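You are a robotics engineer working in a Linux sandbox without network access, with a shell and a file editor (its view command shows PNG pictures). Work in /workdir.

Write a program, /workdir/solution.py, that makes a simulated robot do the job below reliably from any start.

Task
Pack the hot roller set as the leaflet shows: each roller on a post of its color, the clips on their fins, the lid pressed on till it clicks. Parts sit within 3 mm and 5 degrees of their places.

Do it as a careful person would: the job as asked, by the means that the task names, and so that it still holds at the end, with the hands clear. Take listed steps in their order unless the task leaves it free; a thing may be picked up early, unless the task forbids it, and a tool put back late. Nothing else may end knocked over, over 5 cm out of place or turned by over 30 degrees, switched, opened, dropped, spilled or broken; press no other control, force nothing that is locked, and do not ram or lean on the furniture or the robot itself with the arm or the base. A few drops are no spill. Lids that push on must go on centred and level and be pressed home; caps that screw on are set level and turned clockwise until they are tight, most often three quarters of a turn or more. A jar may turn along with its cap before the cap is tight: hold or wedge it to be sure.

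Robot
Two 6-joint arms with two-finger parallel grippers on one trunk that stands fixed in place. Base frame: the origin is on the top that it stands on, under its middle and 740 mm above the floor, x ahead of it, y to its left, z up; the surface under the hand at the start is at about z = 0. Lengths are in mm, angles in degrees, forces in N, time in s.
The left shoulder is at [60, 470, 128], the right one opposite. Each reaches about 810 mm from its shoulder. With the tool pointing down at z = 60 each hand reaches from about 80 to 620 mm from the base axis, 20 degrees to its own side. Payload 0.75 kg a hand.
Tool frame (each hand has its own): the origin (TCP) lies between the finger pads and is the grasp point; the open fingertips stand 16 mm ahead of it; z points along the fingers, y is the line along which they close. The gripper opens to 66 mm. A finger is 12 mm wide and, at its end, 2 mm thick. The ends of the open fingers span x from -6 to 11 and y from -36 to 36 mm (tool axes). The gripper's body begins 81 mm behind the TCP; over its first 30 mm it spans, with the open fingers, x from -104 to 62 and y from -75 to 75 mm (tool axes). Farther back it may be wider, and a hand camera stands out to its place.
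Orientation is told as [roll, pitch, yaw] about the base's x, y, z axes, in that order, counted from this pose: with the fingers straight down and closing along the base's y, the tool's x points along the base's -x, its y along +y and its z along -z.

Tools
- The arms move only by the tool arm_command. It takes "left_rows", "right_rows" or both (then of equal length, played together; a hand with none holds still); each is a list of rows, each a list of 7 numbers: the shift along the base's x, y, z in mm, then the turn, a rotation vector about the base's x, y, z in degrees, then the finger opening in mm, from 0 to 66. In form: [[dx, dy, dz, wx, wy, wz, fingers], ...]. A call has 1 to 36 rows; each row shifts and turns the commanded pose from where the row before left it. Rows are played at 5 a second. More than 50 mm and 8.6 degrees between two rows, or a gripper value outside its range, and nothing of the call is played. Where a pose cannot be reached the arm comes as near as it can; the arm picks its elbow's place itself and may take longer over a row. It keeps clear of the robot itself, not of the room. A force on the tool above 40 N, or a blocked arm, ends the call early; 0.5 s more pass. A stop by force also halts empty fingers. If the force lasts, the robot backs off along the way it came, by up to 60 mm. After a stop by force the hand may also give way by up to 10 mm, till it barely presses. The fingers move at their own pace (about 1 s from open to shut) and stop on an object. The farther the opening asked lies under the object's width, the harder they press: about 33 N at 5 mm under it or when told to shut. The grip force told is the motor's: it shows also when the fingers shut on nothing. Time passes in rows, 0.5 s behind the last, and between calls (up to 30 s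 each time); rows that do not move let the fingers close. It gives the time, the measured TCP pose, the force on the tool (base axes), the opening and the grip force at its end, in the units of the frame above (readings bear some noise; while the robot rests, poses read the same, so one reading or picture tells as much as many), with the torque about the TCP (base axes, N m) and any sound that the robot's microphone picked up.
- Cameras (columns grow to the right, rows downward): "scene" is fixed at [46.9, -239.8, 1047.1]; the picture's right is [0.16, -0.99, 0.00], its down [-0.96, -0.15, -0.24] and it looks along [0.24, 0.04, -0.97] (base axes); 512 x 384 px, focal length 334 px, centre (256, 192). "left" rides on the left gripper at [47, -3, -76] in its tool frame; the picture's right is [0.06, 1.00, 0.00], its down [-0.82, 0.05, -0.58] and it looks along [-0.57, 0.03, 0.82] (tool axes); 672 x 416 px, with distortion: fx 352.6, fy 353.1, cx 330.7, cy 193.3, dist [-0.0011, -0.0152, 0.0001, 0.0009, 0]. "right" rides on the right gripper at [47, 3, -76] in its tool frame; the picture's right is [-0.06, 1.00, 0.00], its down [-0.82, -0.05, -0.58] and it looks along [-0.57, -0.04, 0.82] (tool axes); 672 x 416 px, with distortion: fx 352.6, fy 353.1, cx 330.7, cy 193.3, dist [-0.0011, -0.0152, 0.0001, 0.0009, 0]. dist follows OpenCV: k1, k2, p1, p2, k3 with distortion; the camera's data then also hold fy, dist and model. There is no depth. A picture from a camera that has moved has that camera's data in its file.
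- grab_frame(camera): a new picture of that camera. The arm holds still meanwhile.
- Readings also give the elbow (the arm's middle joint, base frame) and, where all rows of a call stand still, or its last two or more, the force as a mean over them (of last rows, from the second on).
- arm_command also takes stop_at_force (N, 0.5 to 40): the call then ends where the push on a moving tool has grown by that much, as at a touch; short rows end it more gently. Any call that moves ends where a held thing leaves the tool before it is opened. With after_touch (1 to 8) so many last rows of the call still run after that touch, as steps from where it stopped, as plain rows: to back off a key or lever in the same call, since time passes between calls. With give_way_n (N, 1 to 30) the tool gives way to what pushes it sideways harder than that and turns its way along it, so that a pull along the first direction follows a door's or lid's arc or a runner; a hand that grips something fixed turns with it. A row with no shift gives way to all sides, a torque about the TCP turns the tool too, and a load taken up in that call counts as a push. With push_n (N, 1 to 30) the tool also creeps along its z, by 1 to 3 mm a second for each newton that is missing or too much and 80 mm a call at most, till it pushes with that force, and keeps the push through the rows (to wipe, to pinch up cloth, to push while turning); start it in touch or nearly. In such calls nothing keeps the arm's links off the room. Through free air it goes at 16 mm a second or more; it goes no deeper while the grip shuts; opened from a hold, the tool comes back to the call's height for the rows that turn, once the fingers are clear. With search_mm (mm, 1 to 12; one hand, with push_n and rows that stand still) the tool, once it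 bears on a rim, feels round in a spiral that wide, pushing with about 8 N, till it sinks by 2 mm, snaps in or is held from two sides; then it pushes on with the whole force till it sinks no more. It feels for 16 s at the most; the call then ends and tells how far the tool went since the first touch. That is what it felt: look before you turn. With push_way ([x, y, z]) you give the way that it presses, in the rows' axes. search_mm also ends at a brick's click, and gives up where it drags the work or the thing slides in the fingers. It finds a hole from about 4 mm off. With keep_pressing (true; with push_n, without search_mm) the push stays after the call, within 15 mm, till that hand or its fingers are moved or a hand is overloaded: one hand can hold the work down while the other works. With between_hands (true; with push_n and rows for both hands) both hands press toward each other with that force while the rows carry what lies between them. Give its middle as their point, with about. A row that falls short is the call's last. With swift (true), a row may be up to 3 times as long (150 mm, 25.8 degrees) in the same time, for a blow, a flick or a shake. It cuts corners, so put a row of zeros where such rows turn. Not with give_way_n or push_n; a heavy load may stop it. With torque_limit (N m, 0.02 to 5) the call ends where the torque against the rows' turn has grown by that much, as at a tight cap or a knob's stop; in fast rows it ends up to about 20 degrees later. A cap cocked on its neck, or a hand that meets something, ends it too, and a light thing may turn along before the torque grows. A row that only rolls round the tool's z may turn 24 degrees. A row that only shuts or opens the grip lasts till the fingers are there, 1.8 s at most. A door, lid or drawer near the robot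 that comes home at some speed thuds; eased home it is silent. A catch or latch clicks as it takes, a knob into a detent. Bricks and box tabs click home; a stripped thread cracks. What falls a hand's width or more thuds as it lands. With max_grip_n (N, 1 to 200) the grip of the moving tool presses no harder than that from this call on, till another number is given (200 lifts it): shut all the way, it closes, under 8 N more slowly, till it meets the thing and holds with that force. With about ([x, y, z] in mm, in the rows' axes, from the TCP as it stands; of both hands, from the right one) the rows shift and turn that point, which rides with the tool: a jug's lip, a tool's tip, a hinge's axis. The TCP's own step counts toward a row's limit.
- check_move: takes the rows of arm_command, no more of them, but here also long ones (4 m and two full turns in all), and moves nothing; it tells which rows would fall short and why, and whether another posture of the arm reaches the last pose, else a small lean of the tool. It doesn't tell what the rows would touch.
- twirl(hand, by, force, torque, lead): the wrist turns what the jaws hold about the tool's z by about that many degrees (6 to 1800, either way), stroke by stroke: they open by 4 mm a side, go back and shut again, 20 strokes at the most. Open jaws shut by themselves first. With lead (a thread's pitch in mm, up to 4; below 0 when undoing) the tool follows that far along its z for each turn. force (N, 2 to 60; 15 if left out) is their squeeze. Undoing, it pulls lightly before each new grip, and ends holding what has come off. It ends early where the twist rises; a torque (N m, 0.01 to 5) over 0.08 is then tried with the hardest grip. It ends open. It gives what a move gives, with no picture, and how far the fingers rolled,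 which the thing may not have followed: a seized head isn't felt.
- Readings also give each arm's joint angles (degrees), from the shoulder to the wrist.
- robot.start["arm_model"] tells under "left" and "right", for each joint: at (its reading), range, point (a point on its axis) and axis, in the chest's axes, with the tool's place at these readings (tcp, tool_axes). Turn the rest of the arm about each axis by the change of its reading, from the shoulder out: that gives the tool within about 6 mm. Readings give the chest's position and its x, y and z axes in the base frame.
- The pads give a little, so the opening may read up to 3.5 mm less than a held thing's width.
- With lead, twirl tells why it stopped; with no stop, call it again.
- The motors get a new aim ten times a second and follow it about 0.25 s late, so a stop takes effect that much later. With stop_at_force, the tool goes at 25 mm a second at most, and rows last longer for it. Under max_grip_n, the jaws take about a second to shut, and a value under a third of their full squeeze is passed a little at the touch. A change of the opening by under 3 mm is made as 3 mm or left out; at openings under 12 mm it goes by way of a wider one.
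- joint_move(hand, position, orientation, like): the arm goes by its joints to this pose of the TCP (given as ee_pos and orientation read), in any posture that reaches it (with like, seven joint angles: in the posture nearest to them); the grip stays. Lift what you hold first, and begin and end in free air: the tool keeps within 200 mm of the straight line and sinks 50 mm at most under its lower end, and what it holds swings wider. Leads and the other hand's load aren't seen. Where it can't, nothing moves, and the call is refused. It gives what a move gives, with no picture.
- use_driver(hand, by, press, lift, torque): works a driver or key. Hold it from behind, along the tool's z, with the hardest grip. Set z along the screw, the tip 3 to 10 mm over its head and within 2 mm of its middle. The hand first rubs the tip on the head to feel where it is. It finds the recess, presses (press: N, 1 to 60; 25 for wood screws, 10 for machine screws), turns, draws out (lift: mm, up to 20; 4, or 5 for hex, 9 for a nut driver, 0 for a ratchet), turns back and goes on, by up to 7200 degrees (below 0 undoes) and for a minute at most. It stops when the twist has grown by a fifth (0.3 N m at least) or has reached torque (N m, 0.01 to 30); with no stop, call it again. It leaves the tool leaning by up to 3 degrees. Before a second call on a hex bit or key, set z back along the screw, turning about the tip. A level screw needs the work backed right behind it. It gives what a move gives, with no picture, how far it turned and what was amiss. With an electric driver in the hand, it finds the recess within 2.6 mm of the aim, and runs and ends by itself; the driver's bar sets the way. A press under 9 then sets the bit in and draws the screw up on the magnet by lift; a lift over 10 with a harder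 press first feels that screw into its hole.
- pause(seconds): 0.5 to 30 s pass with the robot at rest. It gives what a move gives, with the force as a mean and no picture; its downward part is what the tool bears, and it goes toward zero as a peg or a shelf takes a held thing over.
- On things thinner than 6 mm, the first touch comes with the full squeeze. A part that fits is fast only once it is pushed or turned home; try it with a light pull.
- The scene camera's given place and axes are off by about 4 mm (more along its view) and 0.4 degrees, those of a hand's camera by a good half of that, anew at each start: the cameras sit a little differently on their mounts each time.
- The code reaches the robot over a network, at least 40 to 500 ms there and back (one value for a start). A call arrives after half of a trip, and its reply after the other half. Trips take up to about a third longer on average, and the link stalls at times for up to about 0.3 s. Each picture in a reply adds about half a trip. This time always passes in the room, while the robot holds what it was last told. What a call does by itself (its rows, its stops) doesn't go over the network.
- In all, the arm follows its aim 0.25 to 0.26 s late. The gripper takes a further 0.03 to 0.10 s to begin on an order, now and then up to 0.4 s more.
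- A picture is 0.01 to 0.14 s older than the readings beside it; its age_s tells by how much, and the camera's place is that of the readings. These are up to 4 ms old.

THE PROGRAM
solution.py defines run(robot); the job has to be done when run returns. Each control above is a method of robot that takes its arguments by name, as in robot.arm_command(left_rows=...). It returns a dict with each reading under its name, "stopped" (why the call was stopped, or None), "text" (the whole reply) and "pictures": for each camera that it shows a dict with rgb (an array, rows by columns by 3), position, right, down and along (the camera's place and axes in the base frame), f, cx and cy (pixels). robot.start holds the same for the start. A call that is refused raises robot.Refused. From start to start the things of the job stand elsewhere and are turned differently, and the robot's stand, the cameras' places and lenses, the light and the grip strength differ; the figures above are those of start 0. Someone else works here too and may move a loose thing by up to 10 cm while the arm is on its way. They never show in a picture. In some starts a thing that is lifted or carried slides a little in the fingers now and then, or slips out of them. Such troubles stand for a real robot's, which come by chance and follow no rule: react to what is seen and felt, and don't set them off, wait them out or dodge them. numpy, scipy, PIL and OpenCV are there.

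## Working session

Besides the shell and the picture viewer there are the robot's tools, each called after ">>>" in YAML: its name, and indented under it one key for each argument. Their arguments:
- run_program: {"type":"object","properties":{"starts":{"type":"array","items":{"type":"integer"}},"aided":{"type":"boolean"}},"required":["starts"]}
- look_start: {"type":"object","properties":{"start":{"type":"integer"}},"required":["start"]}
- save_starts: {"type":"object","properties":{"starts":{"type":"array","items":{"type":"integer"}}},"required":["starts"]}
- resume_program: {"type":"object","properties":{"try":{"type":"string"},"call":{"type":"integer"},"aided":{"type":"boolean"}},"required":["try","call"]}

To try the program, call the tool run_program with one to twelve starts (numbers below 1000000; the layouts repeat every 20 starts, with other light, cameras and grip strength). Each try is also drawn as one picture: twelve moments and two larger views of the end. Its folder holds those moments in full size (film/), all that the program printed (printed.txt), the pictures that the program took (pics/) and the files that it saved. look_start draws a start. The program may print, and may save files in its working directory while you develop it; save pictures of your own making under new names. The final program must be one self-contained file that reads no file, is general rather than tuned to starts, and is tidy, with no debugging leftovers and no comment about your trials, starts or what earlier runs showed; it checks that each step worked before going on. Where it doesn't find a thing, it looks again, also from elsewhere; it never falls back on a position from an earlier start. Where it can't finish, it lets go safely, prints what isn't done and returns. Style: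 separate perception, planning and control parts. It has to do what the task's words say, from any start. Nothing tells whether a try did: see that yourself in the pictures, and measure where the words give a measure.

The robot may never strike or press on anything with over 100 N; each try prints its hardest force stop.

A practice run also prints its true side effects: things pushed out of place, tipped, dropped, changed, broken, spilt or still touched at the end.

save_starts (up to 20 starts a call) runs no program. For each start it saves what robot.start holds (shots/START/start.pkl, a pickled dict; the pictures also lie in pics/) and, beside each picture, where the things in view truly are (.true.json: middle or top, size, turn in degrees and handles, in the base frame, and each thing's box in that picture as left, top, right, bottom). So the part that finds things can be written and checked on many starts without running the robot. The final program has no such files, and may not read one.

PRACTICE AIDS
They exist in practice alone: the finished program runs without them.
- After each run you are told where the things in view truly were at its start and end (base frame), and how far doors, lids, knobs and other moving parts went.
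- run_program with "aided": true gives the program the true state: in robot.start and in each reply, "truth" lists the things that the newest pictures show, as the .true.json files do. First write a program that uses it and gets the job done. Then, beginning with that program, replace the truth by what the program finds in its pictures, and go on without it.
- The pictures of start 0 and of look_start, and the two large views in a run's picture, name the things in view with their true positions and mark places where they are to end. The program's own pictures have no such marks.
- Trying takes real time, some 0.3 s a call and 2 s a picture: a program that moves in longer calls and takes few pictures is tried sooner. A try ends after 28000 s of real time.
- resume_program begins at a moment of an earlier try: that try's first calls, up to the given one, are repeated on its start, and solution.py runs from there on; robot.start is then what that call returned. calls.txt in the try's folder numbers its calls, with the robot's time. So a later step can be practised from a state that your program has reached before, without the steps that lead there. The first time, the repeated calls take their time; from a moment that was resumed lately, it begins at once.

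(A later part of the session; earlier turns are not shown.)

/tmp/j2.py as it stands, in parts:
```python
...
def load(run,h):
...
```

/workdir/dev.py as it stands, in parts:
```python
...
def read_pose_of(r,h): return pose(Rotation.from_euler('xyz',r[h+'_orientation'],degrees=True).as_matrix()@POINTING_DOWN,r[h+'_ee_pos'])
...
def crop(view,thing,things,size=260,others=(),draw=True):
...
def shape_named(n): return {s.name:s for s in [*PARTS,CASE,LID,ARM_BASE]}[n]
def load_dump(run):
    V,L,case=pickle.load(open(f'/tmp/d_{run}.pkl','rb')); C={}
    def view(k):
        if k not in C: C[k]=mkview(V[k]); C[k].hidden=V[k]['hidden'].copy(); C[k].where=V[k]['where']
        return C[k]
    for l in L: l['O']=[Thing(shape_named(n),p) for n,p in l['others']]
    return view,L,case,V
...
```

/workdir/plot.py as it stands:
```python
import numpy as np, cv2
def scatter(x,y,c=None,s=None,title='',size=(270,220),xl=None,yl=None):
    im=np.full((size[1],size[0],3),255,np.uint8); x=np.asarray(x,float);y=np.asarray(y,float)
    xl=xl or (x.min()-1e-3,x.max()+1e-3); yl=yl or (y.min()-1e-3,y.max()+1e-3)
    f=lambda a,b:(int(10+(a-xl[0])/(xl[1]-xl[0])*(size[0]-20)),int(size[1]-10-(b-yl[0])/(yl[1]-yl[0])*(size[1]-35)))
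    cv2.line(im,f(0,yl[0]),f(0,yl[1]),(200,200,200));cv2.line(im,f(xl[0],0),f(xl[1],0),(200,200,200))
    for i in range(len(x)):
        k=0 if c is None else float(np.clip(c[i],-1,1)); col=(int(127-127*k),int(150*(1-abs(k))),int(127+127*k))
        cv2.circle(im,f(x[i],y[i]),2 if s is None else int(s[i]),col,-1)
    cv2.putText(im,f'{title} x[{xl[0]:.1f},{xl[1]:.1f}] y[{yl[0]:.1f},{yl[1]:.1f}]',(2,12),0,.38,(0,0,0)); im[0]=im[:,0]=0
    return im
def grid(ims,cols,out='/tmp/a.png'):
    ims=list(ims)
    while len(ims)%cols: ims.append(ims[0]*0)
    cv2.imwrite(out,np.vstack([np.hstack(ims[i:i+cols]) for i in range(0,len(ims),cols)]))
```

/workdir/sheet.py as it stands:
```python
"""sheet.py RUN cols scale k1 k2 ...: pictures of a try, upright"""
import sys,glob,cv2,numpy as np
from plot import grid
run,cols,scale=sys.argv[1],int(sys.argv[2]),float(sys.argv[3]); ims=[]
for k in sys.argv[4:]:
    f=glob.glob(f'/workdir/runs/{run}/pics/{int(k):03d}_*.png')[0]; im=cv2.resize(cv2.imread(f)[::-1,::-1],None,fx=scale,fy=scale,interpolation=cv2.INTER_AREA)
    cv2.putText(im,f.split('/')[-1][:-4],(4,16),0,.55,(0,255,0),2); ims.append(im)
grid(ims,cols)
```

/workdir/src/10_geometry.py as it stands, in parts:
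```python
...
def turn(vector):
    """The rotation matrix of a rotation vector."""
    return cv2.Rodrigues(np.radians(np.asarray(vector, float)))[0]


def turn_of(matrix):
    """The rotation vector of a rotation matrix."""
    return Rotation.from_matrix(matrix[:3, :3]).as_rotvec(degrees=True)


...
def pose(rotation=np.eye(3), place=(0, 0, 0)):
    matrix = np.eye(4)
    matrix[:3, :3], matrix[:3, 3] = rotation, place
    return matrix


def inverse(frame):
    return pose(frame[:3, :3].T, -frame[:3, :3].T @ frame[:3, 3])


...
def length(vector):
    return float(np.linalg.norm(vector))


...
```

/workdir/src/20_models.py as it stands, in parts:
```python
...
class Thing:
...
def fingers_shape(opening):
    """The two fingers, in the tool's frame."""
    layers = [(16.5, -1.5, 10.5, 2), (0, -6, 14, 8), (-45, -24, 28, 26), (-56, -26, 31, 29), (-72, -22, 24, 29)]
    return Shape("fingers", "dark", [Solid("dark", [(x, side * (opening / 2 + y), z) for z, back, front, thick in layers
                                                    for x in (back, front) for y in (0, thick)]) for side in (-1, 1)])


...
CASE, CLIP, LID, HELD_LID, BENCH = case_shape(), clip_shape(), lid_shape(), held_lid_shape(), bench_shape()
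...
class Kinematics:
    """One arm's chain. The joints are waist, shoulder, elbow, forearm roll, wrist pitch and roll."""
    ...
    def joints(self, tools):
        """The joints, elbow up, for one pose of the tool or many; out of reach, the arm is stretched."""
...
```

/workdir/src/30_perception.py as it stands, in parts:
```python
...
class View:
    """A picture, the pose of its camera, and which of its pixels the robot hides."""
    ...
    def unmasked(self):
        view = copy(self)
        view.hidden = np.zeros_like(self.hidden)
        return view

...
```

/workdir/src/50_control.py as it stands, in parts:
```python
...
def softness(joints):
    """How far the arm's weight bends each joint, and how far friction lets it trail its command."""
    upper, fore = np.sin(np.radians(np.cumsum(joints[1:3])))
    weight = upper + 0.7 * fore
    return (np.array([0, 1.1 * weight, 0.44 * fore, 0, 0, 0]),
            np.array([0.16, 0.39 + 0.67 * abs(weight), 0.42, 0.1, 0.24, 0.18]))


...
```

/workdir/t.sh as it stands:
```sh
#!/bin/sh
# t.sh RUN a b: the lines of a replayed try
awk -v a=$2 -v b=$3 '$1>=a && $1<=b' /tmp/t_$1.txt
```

```bash
cd /workdir && ./t.sh 012_start125 306 350 | cut -c1-150 | grep -v "seat/go" | sed 's/insert.//'; grep -h "^37[0-4].*fit.*clip" /tmp/t_012_start125.txt | cut -c1-150
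```

```text
306 r pick/pick/grip 2 tcp [230 -195 46] F [0 0 1] w 18.0 
307 r travel/go 22 tcp [300 20 184] err [-2.4 -0.8 0.1] 0.3 F [-3 -7 -3] w 18.0 foot [297.2 20. 148.2] t0.2 
308 fit measure_load clip 106 0.7 rot [-0. -0. -0.] d [-1. 0.2 0.4] at [296.2 20.2 167.6]
308 fit measure_load clip 106 0.7 rot [-0.1 -0. -0.1] d [-1.4 0.2 2.] at [296.2 20.2 167.7]
308 fit locate_case/fit_case case 595 0.88 rot [0.2 0.1 -0.1] d [0.1 -1.4 0.3] at [360. 19.5 53.2]
309 r travel/go 6 tcp [411 -49 183] err [-0.2 2.4 1.9] 0.4 F [4 6 2] w 18.0 foot [408.3 -48.5 148.] t0.3 
311 r seat/feel 10 tcp [412 -52 123] err [0.5 -0.3 -4.3] 0.7 F [0 2 1] w 18.0 foot [408.5 -51.6 88.2] t0.6 
312 fit seat/measure_load clip 110 0.73 rot [0.1 -0.1 -0.] d [-0.9 -0.2 1.9] at [407.7 -51.7 108.7]
312 fit seat/measure_load clip 114 0.75 rot [0.1 0.5 -0.1] d [-1.7 -0.2 3.6] at [407.5 -51.7 108.9]
312 fit seat/confirm_case/fit_case case 286 0.89 rot [0. -0. 0.2] d [-1.6 0.2 0.9] at [358.5 19.7 54.]
313 r seat/feel 3 tcp [413 -50 121] err [1.4 0.9 3.2] 0.5 F [4 4 0] w 18.0 foot [408.7 -49.6 87.5] t0.5 
314 r seat/feel 4 tcp [412 -53 109] err [0.6 -1.9 -1.6] 0.4 F [-2 -3 -1] w 18.0 foot [407.7 -52.6 75.7] t0.2 
315 r seat/feel 2 tcp [411 -49 109] err [0.1 1.5 2.] 0.3 F [-4 -5 -1] w 18.0 foot [407.2 -49. 76.2] t0.4 
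316 r seat/feel 16 tcp [411 -50 108] err [-0.6 0.3 55.5] 0.4 F [-3 -5 -1] w 18.0 foot [406.3 -50.2 75.4] t0.1 STOP
316 >>> clip 2 caught 23.1
319 r seat/feel 8 tcp [410 -52 124] err [-1.5 -1.1 -2.7] 0.3 F [4 5 0] w 18.0 foot [405.4 -51.7 90.6] t0.3 
320 fit seat/measure_load clip 121 0.79 rot [0. -0.1 0.] d [-0.6 -0. 0.8] at [404.5 -51.9 110.4]
320 fit seat/measure_load clip 124 0.81 rot [0.1 -1.8 -0.1] d [-3.4 -0.1 6.1] at [404.6 -51.9 110.4]
320 fit seat/confirm_case/fit_case case 286 0.89 rot [0. 0. -0.1] d [-0.2 -0.1 0.2] at [358.3 19.5 54.2]
321 r seat/feel 4 tcp [413 -53 116] err [1.8 -1.8 -0.5] 0.3 F [-1 -1 0] w 18.0 foot [408.5 -52.8 83.9] t0.1 
322 r seat/feel 4 tcp [412 -50 110] err [0.6 0.7 0.8] 0.1 F [1 1 1] w 18.0 foot [407.3 -50.1 78.2] t0.2 
323 r seat/feel 17 tcp [411 -51 98] err [-0.4 -0.7 45.6] 0.3 F [-2 -3 -1] w 18.0 foot [406.2 -51.4 65.6] t0.1 STOP
324 r seat/feel 17 tcp [412 -50 88] err [0.6 0.9 48.8] 0.5 F [0 -1 0] w 18.0 foot [407.2 -49.9 56.] t0.2 STOP
324 >>> clip 2 caught 3.6
327 r seat/feel 10 tcp [415 -50 122] err [1. 0.7 -4.] 0.1 F [1 1 1] w 18.0 foot [409.7 -50.1 89.4] t0.3 
328 fit seat/measure_load clip 108 0.71 rot [-0.1 0.1 0.] d [0.6 -0. -1.2] at [410.4 -50.4 107.2]
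328 fit seat/measure_load clip 110 0.72 rot [-0.2 0.4 0.1] d [-2.1 0. 3.7] at [410.7 -50.4 106.7]
328 fit seat/confirm_case/fit_case case 287 0.88 rot [0. -0. 0.] d [0.2 0.1 -0.2] at [358.5 19.6 54.]
329 r seat/feel 3 tcp [413 -51 119] err [-0.4 -0.6 1.2] 0.3 F [4 4 0] w 18.0 foot [408.4 -51.4 85.4] t0.2 
330 r seat/feel 4 tcp [414 -49 111] err [0.6 1.4 0.3] 0.4 F [1 1 2] w 18.0 foot [409.7 -49.2 77.4] t0.5 
331 r seat/feel 2 tcp [413 -51 106] err [-0.1 0. -1.7] 0.2 F [2 2 2] w 18.0 foot [408.8 -50.7 72.5] t0.1 
332 r seat/feel 16 tcp [414 -51 96] err [0.7 0. 42.5] 0.5 F [-2 -2 -2] w 18.0 foot [409.8 -50.3 62.2] t0.5 STOP
333 r seat/feel 16 tcp [415 -50 96] err [2. 0.5 55.3] 1.1 F [0 -1 -1] w 18.0 foot [411.4 -49.6 62.2] t1.1 STOP
333 >>> clip 2 caught 10.1
336 r seat/feel 10 tcp [409 -49 128] err [-0.5 1.7 1.8] 0.8 F [1 1 1] w 18.0 foot [404.7 -48.7 94.9] t0.9 
337 fit seat/measure_load clip 103 0.69 rot [-0.2 0.1 0.2] d [0.5 0. -1.] at [405. -49. 113.1]
337 fit seat/measure_load clip 102 0.67 rot [-0.4 0.6 0.2] d [-1.9 -0. 2.7] at [405.1 -49.1 112.8]
337 fit seat/confirm_case/fit_case case 315 0.89 rot [0. -0. 0.] d [0.3 0.2 -0.1] at [358.8 19.9 53.9]
338 r seat/feel 4 tcp [410 -51 119] err [0.6 -0.4 0.] 0.3 F [1 0 1] w 18.0 foot [405.9 -51. 84.] t0.2 
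339 r seat/feel 4 tcp [409 -51 111] err [0.2 -0.6 -0.7] 0.5 F [-1 1 2] w 18.0 foot [405.4 -51.1 76.3] t0.2 
340 r seat/feel 17 tcp [407 -51 95] err [-1.6 -0.6 40.7] 0.4 F [-1 -2 -1] w 18.0 foot [403.5 -51. 60.3] t0.3 STOP
341 r seat/feel 16 tcp [412 -50 90] err [3.5 0.3 48.5] 0.9 F [0 0 0] w 18.3 foot [409.2 -49.9 55.3] t0.8 STOP
342 r ert/release/grip 2 tcp [412 -50 90] F [0 0 -1] w 29.3 
343 r nsert/release/go 5 tcp [413 -50 138] err [0.4 0.2 -1.5] 0.7 F [-1 -1 -2] w 29.3 
344 r ook_at/travel/go 10 tcp [369 -96 190] err [-0.5 -0.3 -1.3] 0.5 F [3 4 2] w 66.1 
345 fit check/locate_case/fit_case case 786 0.77 rot [0.1 -0.1 0.1] d [1.1 1.3 -0.1] at [359.9 21.1 52.8]
345 fit check/sits_right clip 38 0.48 rot [-0.1 0.1 -0.8] d [-0.9 0.7 1.3] at [407.6 -48.4 71.4]
345 fit check/sits_right clip 38 0.47 rot [-0.1 0.2 -0.8] d [-1.1 0.4 -1.6] at [407.4 -48.7 72.5]
345 fit check/sits_right clip 25 0.29 rot [-0.1 0.1 -0.5] d [-0.4 -0.6 -3.2] at [408. -49.6 75.9]
346 r ook_at/travel/go 10 tcp [102 -212 152] err [-1.9 0.9 -3.7] 0.5 F [0 4 0] w 66.1 
347 fit inspect/refine clip 74 1.0 rot [-1. 0.7 5.6] d [0.3 -0.7 1.] at [112.4 -162.7 19.8]
348 r nspect/travel/go 14 tcp [111 -160 105] err [1.2 0.1 -1.3] 0.5 F [0 0 2] w 66.1 
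349 fit inspect/refine clip 166 0.96 rot [0.5 0.1 6.] d [0.6 0. 2.6] at [112.2 -163.7 21.5]
349 >>> PLAN right clip [112.2 -163.7 21.5] tilt 0 slot clip 3 cost 2.2 pad [0. 0. 31.] across [0. 1. 0.] lean 5 5
350 r pick/pick/go 3 tcp [111 -163 76] err [1.7 -0.2 -1.3] 0.2 F [1 1 2] w 42.0 
371 fit check/sits_right clip 43 0.91 rot [0.1 -0.1 -0.3] d [-0. -0. -0.1] at [360.5 -50.2 69.9]
371 fit check/sits_right clip 44 0.94 rot [0.1 -0.1 -0.4] d [-0.1 0.4 -3.3] at [360.5 -49.8 70.7]
371 fit check/sits_right clip 17 0.37 rot [0. -0.1 -0.1] d [0.3 -0. 0.8] at [360.9 -50.2 79.8]
371 fit check/sits_right clip 12 0.27 rot [-0. 0.1 0.2] d [-0.2 -0.3 1.7] at [408.9 -50.5 71.6]
371 fit check/sits_right clip 15 0.33 rot [-0. 0.1 0.2] d [0. 0.1 -0.3] at [409.1 -50.1 73.6]
371 fit check/sits_right clip 15 0.33 rot [-0. 0. 0.2] d [-0.1 0.4 -3.] at [409. -49.8 75.9]
371 fit check/sits_right clip 20 1.0 rot [0. 0. 0.] d [-0. -0. 0.1] at [312. -50.1 70.2]
371 fit check/sits_right clip 18 0.95 rot [-0. 0. 0.2] d [-0.2 0.3 -2.6] at [311.9 -49.8 71.5]
371 fit check/sits_right clip 9 0.45 rot [0. -0. -0.1] d [-0.5 -0.1 -0.2] at [311.6 -50.2 78.8]
373 fit check/sits_right clip 29 0.51 rot [0. 0.1 0.4] d [-0.7 -0.9 0.5] at [408.5 -50.6 70.8]
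373 fit check/sits_right clip 25 0.44 rot [-0. 0.1 0.6] d [-0.5 -0.3 -1.1] at [408.7 -50. 73.3]
373 fit check/sits_right clip 25 0.41 rot [-0. 0.1 0.6] d [-0.5 0.2 -3.8] at [408.7 -49.5 75.5]
```

```bash
cd /workdir && cat > /tmp/j1.py <<'EOF'
exec(open('/workdir/dev.py').read())
def calls(run):
    st,log=pickle.load(open(f'/workdir/runs/{run}/log.pkl','rb')); out=[]
    K={h:Kinematics(st['arm_model'][h],st['chest position']) for h in('left','right')}
    read={h:read_pose_of(st,h) for h in K}; cmd={h:read[h].copy() for h in K}; seg={h:0 for h in K}
    for k,(n,a,r) in enumerate(log):
        if n!='arm_command': continue
        h='left' if 'left_rows' in a else 'right'; path=[cmd[h]]
        for row in a[h+'_rows']: path.append(pose(turn(row[3:6])@path[-1][:3,:3],path[-1][:3,3]+row[:3]))
        new=read_pose_of(r,h)
        out.append(dict(k=k+1,h=h,seg=seg[h],q0=K[h].joints(read[h]),q1=K[h].joints(new),c=K[h].joints(np.array(path)),stop=bool(r['stopped']),slow='stop_at_force' in a,w=r[h+'_width'],t=r['time'],F=np.array(r[h+'_ft_force']),K=K[h],n=len(path)-1))
        read[h]=new; cmd[h]=path[-1]
        if r['stopped']: cmd[h]=new.copy(); seg[h]+=1
    return out
if __name__=='__main__':
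    D={s:calls(f'012_start{s}') for s in [121,122,123,124,125,126,127,128,131]}
    pickle.dump(D,open('/tmp/calls.pkl','wb'))
    ims=[]
    for s,h in((125,'right'),(126,'right'),(128,'left')):
        C=[c for c in D[s] if c['h']==h and not c['stop']]
        for j in (0,1,2,4):
            x=[];y=[];col=[]
            for c in C:
                if c['seg']>0 and 0: continue
                last=c['c'][-1,j]-c['c'][-2,j]; moved=c['q1'][j]-c['q0'][j]
                x.append(c['k']); y.append(c['c'][-1,j]-c['q1'][j]); col.append(np.sign(moved) if abs(moved)>.08 and moved*last>0 else 0)
            ims.append(scatter(x,y,col,title=f'{s}{h[0]} j{j}',size=(340,260)))
    grid(ims,4)
EOF
python3 /tmp/j1.py
```

```text
(no output)
```

View /tmp/a.png

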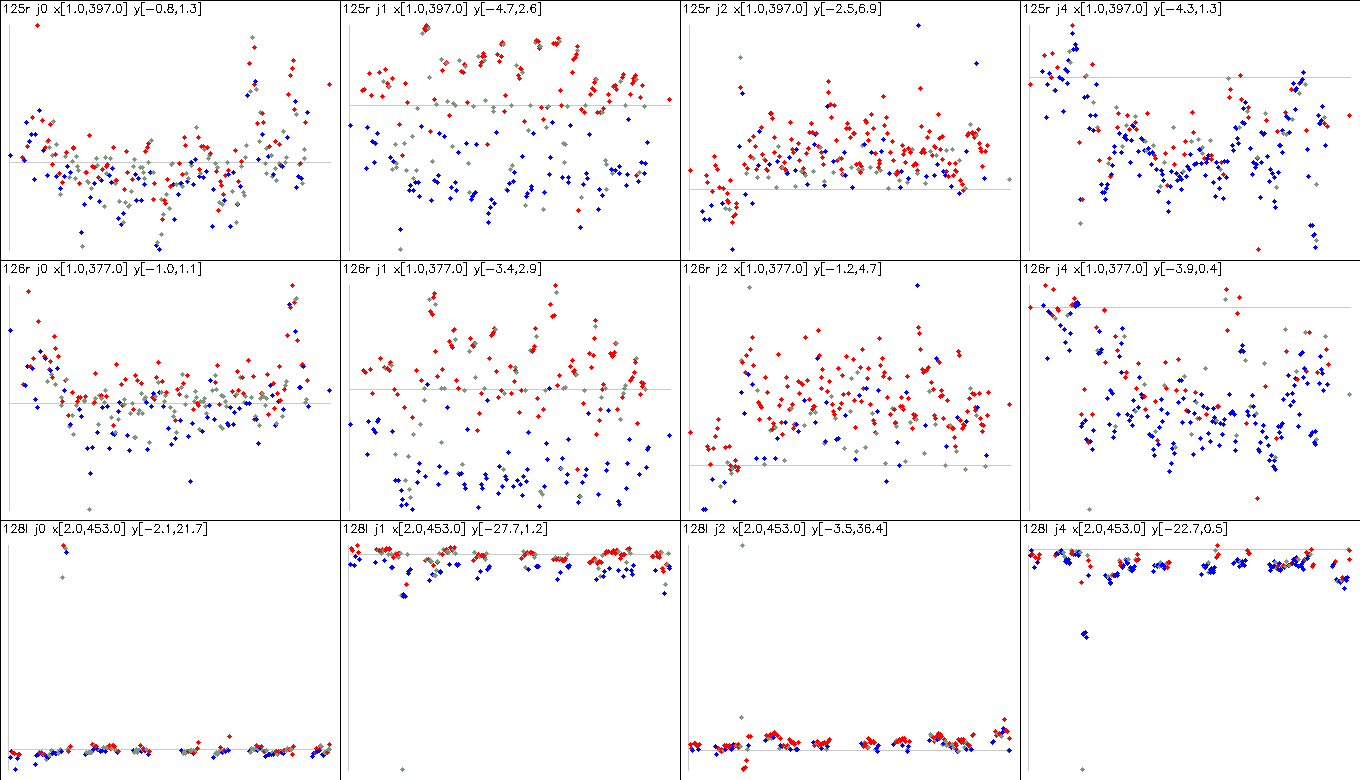

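```bash
cd /workdir && cat > /tmp/j2.py <<'EOF'
exec(open('/workdir/dev.py').read())
D=pickle.load(open('/tmp/calls.pkl','rb')); ims=[]; R={j:[] for j in range(6)}
for s,CC in D.items():
    for h in('left','right'):
        C=[c for c in CC if c['h']==h]
        for a,b in zip(C,C[1:]):
            if a['stop'] or b['stop'] or abs(b['q1']-b['q0']).max()>8: continue
            for j in range(6):
                da=a['q1'][j]-a['q0'][j]; db=b['q1'][j]-b['q0'][j]; ca=np.diff(a['c'][:,j]); cb=np.diff(b['c'][:,j])
                if abs(da)<.12 or abs(db)<.12 or (ca*da<-.02).any() or (cb*db<-.02).any(): continue
                sg=np.sign(db); y=(b['c'][-1,j]-b['c'][0,j])-db+softness(b['q1'])[0][j]-softness(b['q0'])[0][j]
                R[j].append((s,h=='left',da*db<0,sg,y*sg,softness(b['q1'])[1][j],abs(da),abs(db),abs(ca[-1]),abs(cb[-1]),a['slow'],b['slow']))
for j in (0,1,2,4):
    A=np.array(R[j],float); rev=A[:,2]>0
    print('joint',j,'same: n',(~rev).sum(),'sd %.2f'%A[~rev,4].std(),'| reversal n',rev.sum(),'resid mean %.2f sd %.2f'%((A[rev,4]-2*A[rev,5]).mean(),(A[rev,4]-2*A[rev,5]).std()))
    print('   ratio by run',' '.join('%d%s %.2f±%.2f'%(s,'rl'[l],np.median(A[m,4]/2/A[m,5]),(A[m,4]/2/A[m,5]).std()) for s in D for l in(0,1) for m in[rev&(A[:,0]==s)&(A[:,1]==l)] if m.sum()>4))
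    ims.append(scatter(np.log10(A[~rev,7])-np.log10(A[~rev,6]),A[~rev,4],A[~rev,3],title=f'j{j} same vs log(db/da)',size=(340,260)))
    ims.append(scatter(np.log10(A[rev,7]),A[rev,4]/2/A[rev,5],A[rev,3],title=f'j{j} rev vs log db',size=(340,260)))
grid(ims,4)
EOF
python3 /tmp/j2.py; ./t.sh 012_start128 74 92 | cut -c1-150 | grep -v fit
```

```text
joint 0 same: n 146 sd 0.15 | reversal n 315 resid mean -0.12 sd 0.74
   ratio by run 121r 0.50±0.31 122r 0.75±0.49 122l 0.44±0.33 123r 0.49±0.44 124r 0.52±0.34 124l 0.61±0.51 125r 0.41±0.39 126r 0.37±0.33 127r 0.46±0.49 128r 0.51±0.33 128l 0.58±0.46 131r 0.45±7.54 131l 0.66±0.25
joint 1 same: n 567 sd 0.24 | reversal n 138 resid mean -0.08 sd 0.27
   ratio by run 121r 0.99±0.09 122r 0.97±0.14 123r 0.98±0.09 124r 0.91±0.10 124l 1.00±0.06 125r 0.97±0.09 126r 0.96±0.11 127r 1.01±0.10 128r 0.96±0.09 128l 1.06±0.16 131r 0.94±0.10
joint 2 same: n 760 sd 0.40 | reversal n 108 resid mean 0.14 sd 0.51
   ratio by run 121r 1.49±0.56 122r 0.96±1.03 123r 1.43±0.38 124r 0.68±0.36 125r 1.16±0.63 126r 1.47±0.49 127r 1.29±0.72 128l 1.13±0.42 131r 0.94±0.55 131l 1.21±0.33
joint 4 same: n 843 sd 0.33 | reversal n 106 resid mean 0.01 sd 0.40
   ratio by run 121r 1.59±1.00 122r 0.98±1.02 123r 1.28±0.38 124r 0.69±0.64 125r 1.24±0.68 126r 1.35±0.70 127r 1.31±1.02 128l 0.23±0.65 131r 0.97±0.70 131l 1.26±0.56
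74 l insert/travel/go 21 tcp [276 26 178] err [-8.3 21.9 -29.3] 2.1 F [1 -6 1] w 31.2 foot [275.7 27.6 118.8] t2.2 
76 l insert/travel/go 7 tcp [276 26 178] err [-123.5 -120.2 -26.4] 2.2 F [0 -1 -2] w 31.2 foot [274.1 28.2 119.7] t2.3 
77 l insert/seat/go 8 tcp [397 143 187] err [-2.6 -3. -1.6] 0.2 F [4 -5 1] w 31.2 foot [395.7 143.3 128.4] t0.3 
78 l insert/seat/feel 4 tcp [399 146 179] err [-0.3 -0.2 0.7] 0.5 F [3 -5 1] w 31.2 foot [398.2 145.8 120.6] t0.2 
80 l insert/seat/feel 4 tcp [398 145 169] err [-1. 0.8 -0.] 0.4 F [3 -5 0] w 31.2 foot [396.3 145.5 111.] t0.3 
81 l insert/seat/feel 4 tcp [398 144 160] err [-0.5 -0.8 -2.1] 0.2 F [0 0 1] w 31.2 foot [396.9 144.5 102.] t0.3 
82 l insert/seat/feel 22 tcp [398 144 110] err [-0.7 -0.3 27.] 0.4 F [0 -3 6] w 31.2 foot [396.7 145.2 52.] t0.4 STOP
83 l ert/release/grip 2 tcp [397 146 111] F [0 1 0] w 44.2 
84 l nsert/release/go 5 tcp [396 146 157] err [-1.1 -0.2 -4.4] 1.1 F [-1 0 -2] w 44.2 
85 l ook_at/travel/go 17 tcp [354 190 211] err [2.4 1.2 0.3] 0.1 F [4 -3 2] w 66.0 
87 l t/park/travel/go 10 tcp [300 468 259] err [-0.2 -1.8 -1.2] 0.4 F [2 -1 2] w 66.0 
88 r ook_at/travel/go 8 tcp [322 -248 180] err [1.7 0.2 -0.3] 0.9 F [-1 -2 0] w 66.0 
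90 r nspect/travel/go 4 tcp [360 -218 127] err [-1.5 -2.3 -1.1] 0.5 F [1 0 2] w 66.0 
91 >>> PLAN right teal roller [363.5 -213.7 43.7] tilt 1 slot None cost 7.0 pad [0. 0. 54.] across [-0.7 0.7 0.] lean 0 1
92 r pick/pick/go 3 tcp [363 -214 111] err [-2.6 -1.9 -1.7] 0.9 F [0 0 3] w 55.1 
```

View /tmp/a.png

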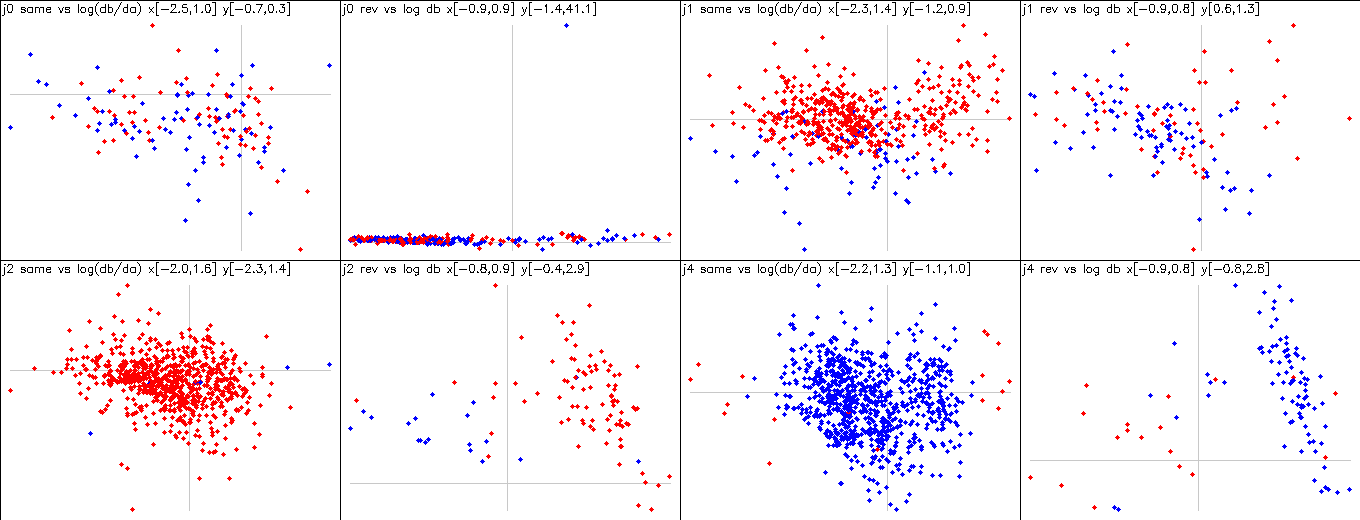

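```bash
cd /workdir && cat > /tmp/j3.py <<'EOF'
exec(open('/workdir/dev.py').read())
import re,collections
N=collections.Counter()
for s in [121,122,123,124,125,126,127,128,131]:
    st,log=pickle.load(open(f'/workdir/runs/012_start{s}/log.pkl','rb'))
    for k,(n,a,r) in enumerate(log):
        if n!='arm_command': continue
        t=[l for l in r['text'].split('\n') if not re.match(r'(time|left_|right_|chest)',l)]
        key=re.sub(r'[-\d.]+','#',' / '.join(t))[:330]
        N[key]+=1
        if N[key]<3 and ('short' in key or 'reach' in key or 'clear' in key): print(s,k+1,' / '.join(t)[:600],r['left_joint angles'],r['right_joint angles'])
for k,v in N.most_common(): print(v,k)
EOF
python3 /tmp/j3.py; grep -h "err" /tmp/t_012*.txt | grep -v "STOP" | awk '{s=$0; sub(/.*err \[/,"",s); split(s,a,/[] ]/); if (a[1]^2+a[2]^2+a[3]^2>150) print}' | cut -c1-110 | head -30
```

```text
121 370 right hand out of reach, approached as far as the arm can: row 17 (row 17: joint 6 at its end (1 is at the shoulder); short by 1.0 mm and 5.0 degrees) / right joints allow a turn about the tool's z of: [350.0, 0.0] [0.0, -22.9, 0.0, 106.0, 1.1, 96.8, 2.4] [8.7, 34.3, 0.0, 64.0, -5.7, 93.4, -174.8]
124 308 right hand out of reach, approached as far as the arm can: row 15 (row 15: the arm is stretched; short by 12.0 mm and 5.0 degrees) / right joints allow a turn about the tool's z of: [110.0, -230.0] [-0.5, -23.5, 0.0, 107.5, 0.2, 97.9, 1.5] [75.6, 52.0, 0.0, 16.0, -19.6, 102.5, 60.0]
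128 76 left hand out of reach, approached as far as the arm can: row 1 (row 1: joint 5 at its end (1 is at the shoulder); short by 16.0 mm and 0.0 degrees) / left joints allow a turn about the tool's z of: [290.0, -50.0] [72.9, 52.5, 0.0, 20.7, -28.9, 125.8, 115.5] [0.4, -22.1, 0.0, 106.1, -0.9, 95.8, -1.8]
131 353 right hand out of reach, approached as far as the arm can: row 2 (row 2: the arm is stretched; short by 24.0 mm and 2.0 degrees) / right joints allow a turn about the tool's z of: [110.0, -240.0] [0.3, -22.7, 0.0, 106.8, -3.0, 96.2, -1.7] [73.3, 53.6, 0.0, 13.1, -22.3, 105.2, 65.0]
2019 right joints allow a turn about the tool's z of: [#, #]
561 left joints allow a turn about the tool's z of: [#, #]
161 right joints allow a turn about the tool's z of: [#, #] / stopped in row # (right hand): the force on the tool changed by as much as was asked; the commanded pose now lies on the row's line, as far along as the tool got
20 left joints allow a turn about the tool's z of: [#, #] / stopped in row # (left hand): the force on the tool changed by as much as was asked; the commanded pose now lies on the row's line, as far along as the tool got
7 left joints allow a turn about the tool's z of: [#, #] / heard: snap / stopped in row # (left hand): the force on the tool changed by as much as was asked; the commanded pose now lies on the row's line, as far along as the tool got
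2 right hand out of reach, approached as far as the arm can: row # (row #: the arm is stretched; short by # mm and # degrees) / right joints allow a turn about the tool's z of: [#, #]
1 right hand out of reach, approached as far as the arm can: row # (row #: joint # at its end (# is at the shoulder); short by # mm and # degrees) / right joints allow a turn about the tool's z of: [#, #]
1 left hand out of reach, approached as far as the arm can: row # (row #: joint # at its end (# is at the shoulder); short by # mm and # degrees) / left joints allow a turn about the tool's z of: [#, #]
370 r pick/pick/go 33 tcp [540 -410 104] err [-0.4 2. 15.1] 90.0 F [-5 -2 -1] w 26.7 
383 r insert/travel/go 21 tcp [361 -32 179] err [-7.7 -10. -4.9] 0.5 F [-2 -3 -2] w 18.0 foot [357. -31.8 143.
343 r insert/travel/go 17 tcp [289 56 177] err [-5. -13.3 -7.2] 0.4 F [-1 -3 0] w 18.7 foot [288.1 55.6 140.8]
308 r insert/travel/go 16 tcp [274 67 191] err [-16.6 -0.4 8.7] 6.6 F [-1 -2 0] w 18.6 foot [274.9 67.3 156.7]
363 r insert/travel/go 14 tcp [306 43 173] err [-11.2 -25.1 -11.4] 0.2 F [-2 -4 0] w 17.8 foot [303.8 43.1 136
63 r insert/seat/go 4 tcp [406 93 173] err [0.5 3.1 -13.9] 1.4 F [5 8 1] w 31.9 foot [405.5 91.9 116.1] t1.4 
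356 r insert/travel/go 26 tcp [339 -2 170] err [-15. -22.8 -13.8] 0.4 F [-3 -4 -1] w 18.0 foot [337.9 -2. 134.
74 l insert/travel/go 21 tcp [276 26 178] err [-8.3 21.9 -29.3] 2.1 F [1 -6 1] w 31.2 foot [275.7 27.6 118.8] 
76 l insert/travel/go 7 tcp [276 26 178] err [-123.5 -120.2 -26.4] 2.2 F [0 -1 -2] w 31.2 foot [274.1 28.2 119
413 r insert/travel/go 28 tcp [291 83 163] err [-10.4 -40.4 -17.4] 0.6 F [0 -1 1] w 17.9 foot [295.3 82.5 130.
327 r insert/travel/go 10 tcp [298 53 176] err [-3.5 -16.1 -7.3] 0.3 F [-1 -3 -1] w 18.2 foot [296.1 52.8 140.
351 r insert/travel/go 21 tcp [279 65 165] err [-2.9 -4.1 -19.5] 1.7 F [1 3 0] w 17.9 foot [278.6 64.5 128.5] 
353 r insert/travel/go 6 tcp [297 55 193] err [-109.7 55.7 12.4] 0.3 F [0 -1 -1] w 17.9 foot [295.5 54.7 158.4
376 r insert/travel/go 13 tcp [303 43 171] err [-10.6 -26.8 -14.3] 0.4 F [-2 -5 -1] w 17.7 foot [300. 43.2 133
449 r insert/travel/go 11 tcp [304 42 173] err [-10.1 -27.5 -11.5] 0.1 F [-1 -4 -2] w 17.7 foot [301.2 42.2 13
```

```bash
cd /workdir && cat > /tmp/c1.py <<'EOF'
exec(open('/workdir/dev.py').read())
ims=[]
for s,k in((127,369),(131,380),(122,348)):
    view,L,case,V=load_dump(f'012_start{s}')
    k=min([l['k'] for l in L if l['name']=='clip' and 'seat/measure_load' in l['where']],key=lambda x:abs(x-k))
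    v=view(k).unmasked(); F=Thing(fingers_shape(round(v.width)),v.tool)
    for l in [l for l in L if l['k']==k and l['name']=='clip']:
        t=Thing(CLIP,l['after']); im=crop(v,t,[t],420,[F]); cv2.putText(im,f"{s} {k} {l['edges']} {l['share']:.2f} {(inverse(v.tool)@t.pose)[:3,3].round(1)}",(4,16),0,.5,(0,255,0),1); ims.append(im)
grid(ims[::2]+ims[1::2],3)
EOF
python3 /tmp/c1.py
```

```text
(no output)
```

View /tmp/a.png

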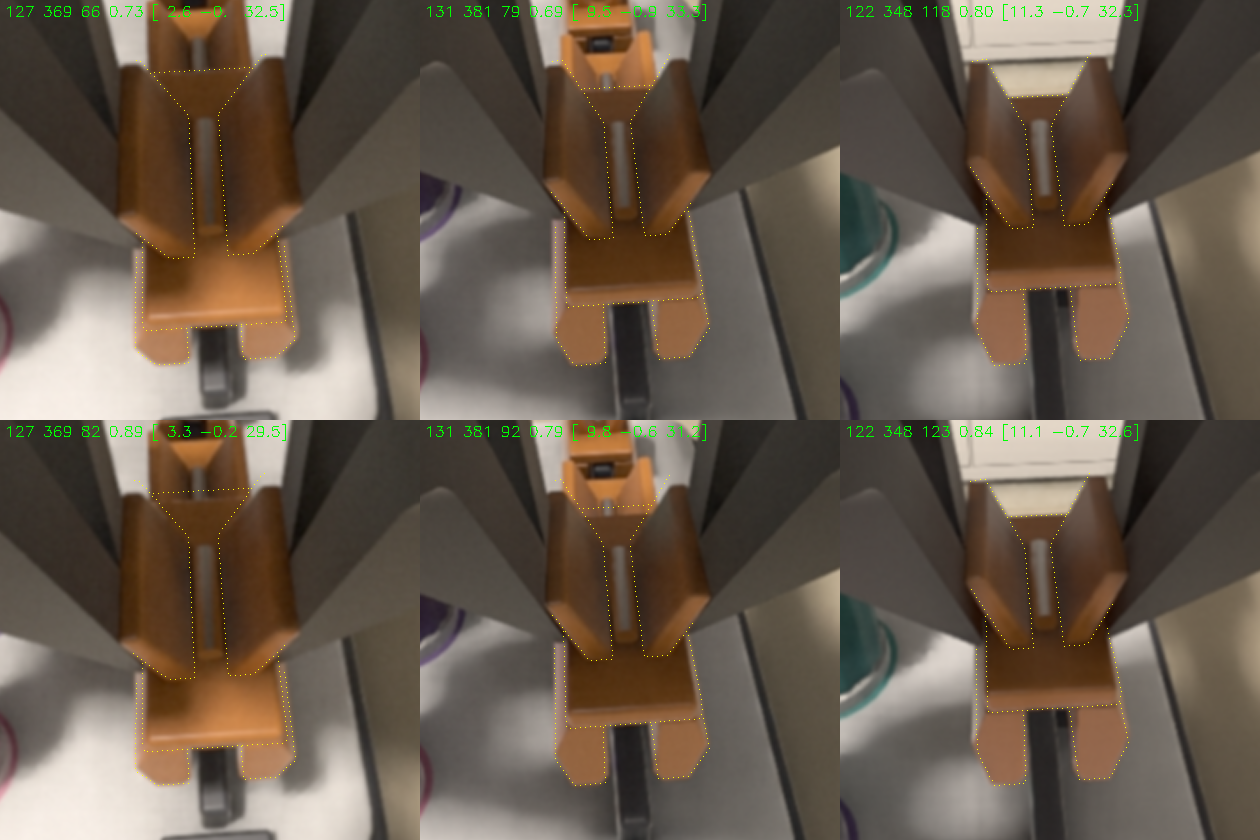

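```bash
cd /workdir && cat > /tmp/c2.py <<'EOF'
exec(open('/workdir/dev.py').read())
S={}; C={}
for s in [121,122,123,124,125,126,127,128,131]:
    V,L,case=pickle.load(open(f'/tmp/d_012_start{s}.pkl','rb'))
    H=[l for l in L if l['where'].endswith('measure_load') and l['name']!='lid']
    for a,b in zip(H[::2],H[1::2]):
        T=V[a['k']]['tool']; sh=shape_named(a['name'])
        da=(a['after']-a['before'])[:3,3]; db=(b['after']-a['before'])[:3,3]; rb=turn_of(inverse(T)@b['after']@inverse(a['before'])@T)[1]
        S.setdefault('clip' if sh is CLIP else 'roller',[]).append((a['share'],b['edges']/max(a['edges'],1),length(da[:2]),da[2],length(db[:2]),db[2],rb))
        if b['edges']>1.15*a['edges'] or a['share']<.6 or length(da)>3: print(s,a['k'],a['name'][:6],a['where'].split('/')[-2],'%.2f %.2f'%(a['share'],b['share']),'stay',da.round(1),'slid',db.round(1),round(rb,1))
    H=[l for l in L if l['where'].endswith('sits_right')]
    for tri in zip(H[::3],H[1::3],H[2::3]):
        b=max(tri,key=lambda l:l['edges']); d=(b['after']-tri[0]['before'])[:3,3]
        C.setdefault(('clip' if b['name']=='clip' else 'roller','one' if 'insert' in b['where'] else 'all'),[]).append((b['share'],b['edges'],length(d[:2]),d[2],s,b['k']))
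for k,v in S.items(): print(k,len(v)); print(np.percentile(np.array(v),[0,5,50,95,100],axis=0).T.round(2).tolist())
for k,v in C.items():
    v=np.array(v); print(k,len(v),np.percentile(v[:,:4],[0,5,25,50,95,100],axis=0).T.round(2).tolist())
    if k[1]=='one': print(v[v[:,0]<.75].round(2).tolist())
EOF
python3 /tmp/c2.py
```

```text
121 64 teal r seat 0.66 0.91 stay [ 0.4 -0.2  1.4] slid [-1.  -2.8  0.3] 3.8
122 357 clip seat 0.51 0.86 stay [1.5 0.1 1.5] slid [3.7 0.1 0.8] -12.8
125 65 teal r seat 0.69 0.90 stay [-0.7 -0.7  0.1] slid [0.9 2.3 0. ] -2.6
125 73 teal r seat 0.64 0.85 stay [ 0.2 -0.3  1.3] slid [-1.  -2.5  0. ] 3.9
125 81 teal r seat 0.64 0.88 stay [-0.2 -0.4  0.8] slid [-1.8 -2.8  0.3] 3.1
125 170 purple insert 0.64 0.92 stay [-0.8 -0.8 -0.7] slid [0.7 1.5 0.3] -3.4
126 64 teal r seat 0.72 0.81 stay [-0.3  0.2 -0.4] slid [0.9 1.8 0. ] -2.3
126 73 teal r seat 0.68 0.87 stay [-0.4 -0.3 -0.4] slid [ 1.2  2.  -0.1] -2.9
126 292 clip insert 0.82 0.85 stay [-0.1 -0.2  0.2] slid [-0.  -0.2  0.3] -0.2
127 345 clip seat 0.17 0.83 stay [-0.6 -0.3 -0.3] slid [ 9.4 -0.1 -0. ] -2.8
127 369 clip seat 0.73 0.89 stay [-0.1  0.3  0.8] slid [-0.7  0.2  3.9] -0.4
127 420 clip set_down 0.64 0.71 stay [ 0.5  0.3 -3.3] slid [ 0.7  0.4 -4. ] 0.8
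128 382 clip insert 0.58 0.66 stay [-0.2  1.3  1.9] slid [-1.9  1.   3.2] 1.2
131 254 pink r seat 0.76 0.83 stay [-0.  -0.1  0.1] slid [ 1.1 -1.2  0.4] -1.7
131 381 clip seat 0.69 0.79 stay [-0.8  0.4  1.7] slid [-1.3  0.7  3.7] -0.7
131 430 clip set_down 0.76 0.78 stay [ 1.1 -0.1 -2.9] slid [ 1.2 -0.1 -3.5] 1.0
roller 195
[[0.64, 0.72, 0.87, 0.95, 0.97], [0.94, 0.97, 1.01, 1.14, 1.48], [0.01, 0.1, 0.45, 1.5, 2.0], [-0.73, -0.27, 0.37, 1.69, 2.37], [0.03, 0.1, 0.58, 2.02, 3.32], [-0.75, -0.27, 0.58, 2.02, 2.55], [-3.37, -1.1, -0.27, 0.43, 3.93]]
clip 73
[[0.17, 0.65, 0.78, 0.86, 0.91], [0.68, 0.86, 1.01, 1.16, 4.22], [0.02, 0.05, 0.47, 1.47, 2.22], [-3.3, -1.16, 0.26, 1.84, 2.08], [0.03, 0.1, 0.63, 6.18, 12.5], [-4.41, -3.87, 0.16, 3.13, 3.87], [-12.78, -3.82, -0.15, 0.98, 23.51]]
('roller', 'one') 84 [[0.77, 0.8, 0.9, 0.94, 0.98, 0.99], [95.0, 96.15, 104.75, 118.0, 152.0, 154.0], [0.05, 0.12, 0.27, 0.4, 0.69, 0.87], [-0.58, -0.4, 0.0, 0.41, 2.26, 3.2]]
[]
('clip', 'one') 25 [[0.48, 0.93, 0.95, 0.97, 1.0, 1.0], [38.0, 70.4, 75.0, 79.0, 82.0, 83.0], [0.61, 0.63, 0.82, 1.05, 1.56, 1.61], [-0.92, -0.89, -0.26, 0.45, 1.82, 1.89]]
[[0.48, 38.0, 1.14, 1.29, 125.0, 345.0]]
('roller', 'all') 71 [[0.79, 0.83, 0.88, 0.93, 1.0, 1.0], [21.0, 25.0, 78.5, 88.0, 112.0, 118.0], [0.06, 0.09, 0.25, 0.41, 0.8, 1.16], [-0.52, -0.37, 0.25, 0.93, 3.6, 5.6]]
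('clip', 'all') 23 [[0.33, 0.54, 0.91, 0.98, 1.0, 1.0], [11.0, 15.2, 22.5, 39.0, 45.0, 58.0], [0.03, 0.07, 0.34, 0.5, 0.95, 1.17], [-0.7, -0.46, -0.25, 0.11, 0.8, 3.68]]
```

```bash
cd /workdir && python3 sheet.py 012_start130 3 0.66 47 49 51 99 102 120 122 124 240; for k in 071 080 085 088 097 099 102; do python3 -c "
import json,glob;d=json.load(open(glob.glob('runs/012_start130/pics/${k}_*.json')[0]));print($((10#$k)),d['position'],d['along'])"; done
```

```text
71 [416.5, -243.6, 144.1] [0.7985, 0.4655, -0.3817]
80 [235.9, -189.4, 236.9] [0.4981, 0.7824, -0.3738]
85 [93.9, -224.0, 248.7] [0.5263, 0.7714, -0.3577]
88 [188.9, -73.1, 127.4] [0.5196, 0.7681, -0.374]
97 [341.4, 134.2, 382.4] [0.4237, -0.536, -0.7302]
99 [337.5, 130.7, 381.4] [0.4159, -0.5404, -0.7314]
102 [334.8, 121.3, 371.8] [0.3924, -0.535, -0.7483]
```

View /tmp/a.png

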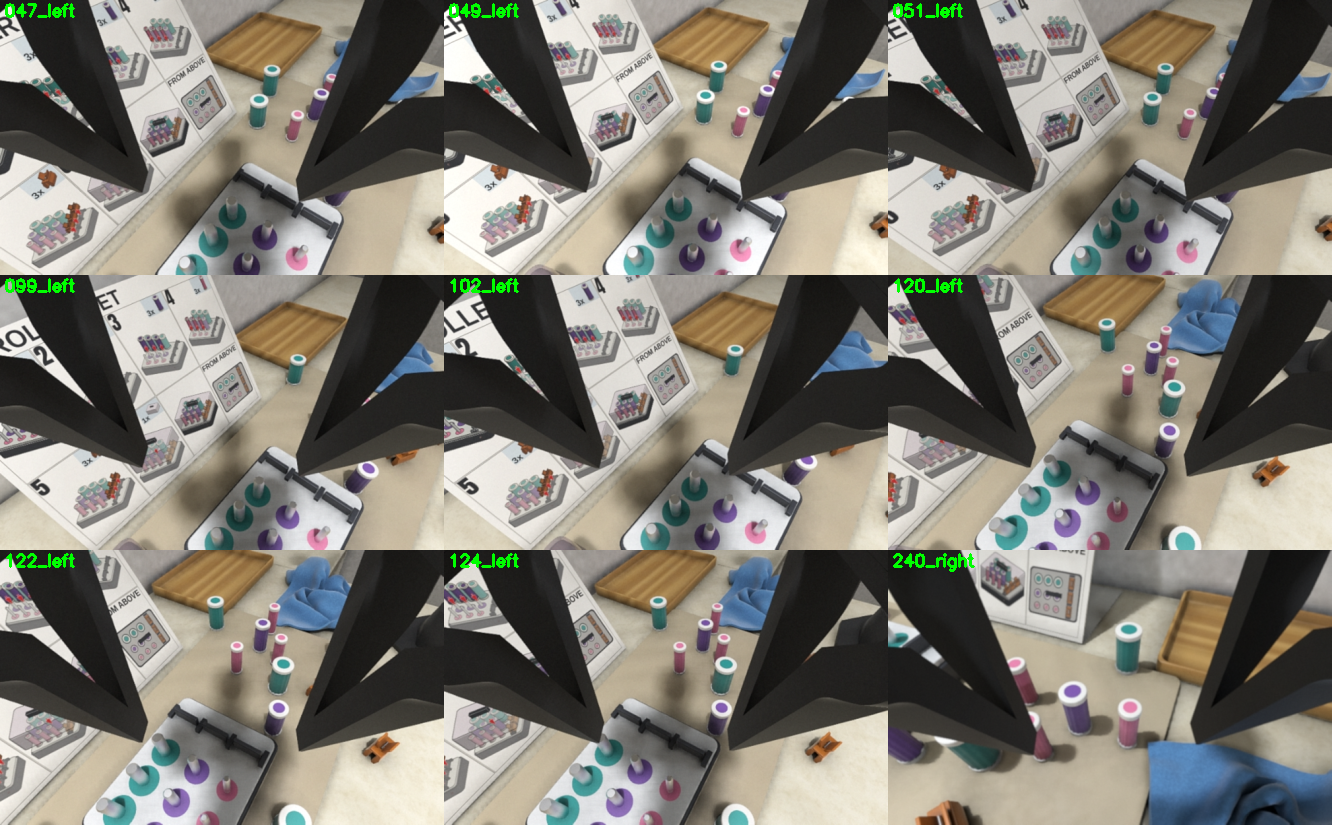

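```bash
cd /workdir && cat > /tmp/k1.py <<'EOF'
exec(open('/workdir/dev.py').read())
st,log=pickle.load(open('/workdir/runs/012_start125/log.pkl','rb'))
K=Kinematics(st['arm_model']['left'],st['chest position']); mount=inverse(read_pose_of(st,'left'))@View(st['pictures']['left']).camera
for f in sorted(glob.glob('/workdir/runs/012_start130/pics/*_left.json'))[:30]:
    d=json.load(open(f)); C=pose(Rotation.from_matrix(np.column_stack([d['right'],d['down'],d['along']])).as_matrix(),d['position']); T=C@inverse(mount)
    print(f[-13:-10],T[:3,3].round(),K.joints(T).round())
print('125:')
for k,(n,a,r) in enumerate(log[:16]):
    if n=='arm_command' and 'left_rows' in a: print(k,len(a['left_rows']),r['left_ee_pos'],r['left_joint angles'])
EOF
python3 /tmp/k1.py
```

```text
000 [354.  35. 210.] [-56.  61.   4.  -0. 119. -56.]
005 [343.  79. 338.] [-54.  42.  11.   0. 116.  -2.]
007 [334.  69. 336.] [-56.  43.  11.   2. 116.  -9.]
009 [333.  63. 324.] [-57.  44.  10.   1. 116.  -8.]
011 [333.  62. 321.] [-57.  45.   9.   1. 117.  -7.]
014 [335.  59. 313.] [-57.  47.   8.   1. 118.  -6.]
016 [334.  60. 316.] [-57.  46.   8.   1. 117.  -6.]
018 [346.  47. 292.] [-56.  48.  10.  -0. 114.   8.]
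047 [359.  56. 282.] [-54.  50.   9.  -0. 116.   7.]
049 [356.  63. 290.] [-54.  49.   9.  -0. 117.   7.]
051 [359.  67. 292.] [-53.  48.   9.  -0. 117.   7.]
053 [359.  67. 293.] [-53.  48.   9.  -0. 117.   7.]
060 [364.  73. 298.] [-52.  48.  10.  -0. 116.   7.]
097 [376.  90. 313.] [-50.  46.  10.   1. 116.   6.]
099 [372.  86. 312.] [-51.  45.  11.   1. 116.   6.]
102 [367.  77. 301.] [-52.  47.  10.   1. 116.   6.]
120 [293.  20. 270.] [-62.  50.  11.  -2. 116.   4.]
122 [292.  17. 269.] [-62.  50.  11.  -2. 116.   4.]
124 [291.  17. 270.] [-62.  50.  11.  -2. 116.   4.]
142 [267.   4. 256.] [-65.  52.  11.  -2. 116.   4.]
144 [266.  -1. 248.] [-66.  53.  10.  -2. 117.   4.]
146 [265.  -1. 250.] [-66.  53.  10.  -2. 116.   4.]
163 [256.  -3. 246.] [-67.  53.  11.  -2. 116.   4.]
166 [257.  -9. 232.] [-67.  55.   9.  -2. 117.   4.]
168 [256.  -6. 245.] [-67.  53.  11.  -2. 116.   5.]
184 [251. -11. 220.] [-68.  56.  11.  -2. 116.   4.]
186 [251. -11. 221.] [-68.  56.  11.  -2. 116.   4.]
188 [250. -11. 221.] [-68.  56.  11.  -2. 116.   4.]
200 [245. -12. 228.] [-68.  55.  11.  -2. 116.   4.]
203 [244. -12. 229.] [-68.  55.  11.  -2. 116.   4.]
125:
1 10 [276.5, 173.5, 303.8] [54.1, -3.4, 0.0, 80.0, -0.4, 93.7, 0.4]
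3 8 [251.7, 40.2, 239.8] [71.4, 17.2, 0.0, 65.9, -12.8, 89.5, 59.3]
5 9 [339.9, 52.9, 209.0] [56.2, 31.7, 0.0, 47.4, -0.3, 101.0, 0.2]
7 8 [355.9, 133.9, 201.4] [40.9, 5.3, 0.0, 92.1, 19.1, 65.7, -50.9]
9 7 [243.3, 194.6, 257.3] [56.1, -24.3, 0.0, 113.4, 0.5, 60.9, -0.5]
11 6 [297.9, 109.6, 163.4] [56.8, -4.4, 0.0, 114.9, -0.7, 34.6, 1.0]
13 8 [359.7, 65.9, 194.9] [52.4, 27.0, 0.0, 58.1, 2.6, 90.7, -33.5]
15 14 [300.1, 469.2, 259.1] [0.2, -22.6, 0.0, 106.6, 0.0, 95.4, -0.3]
```

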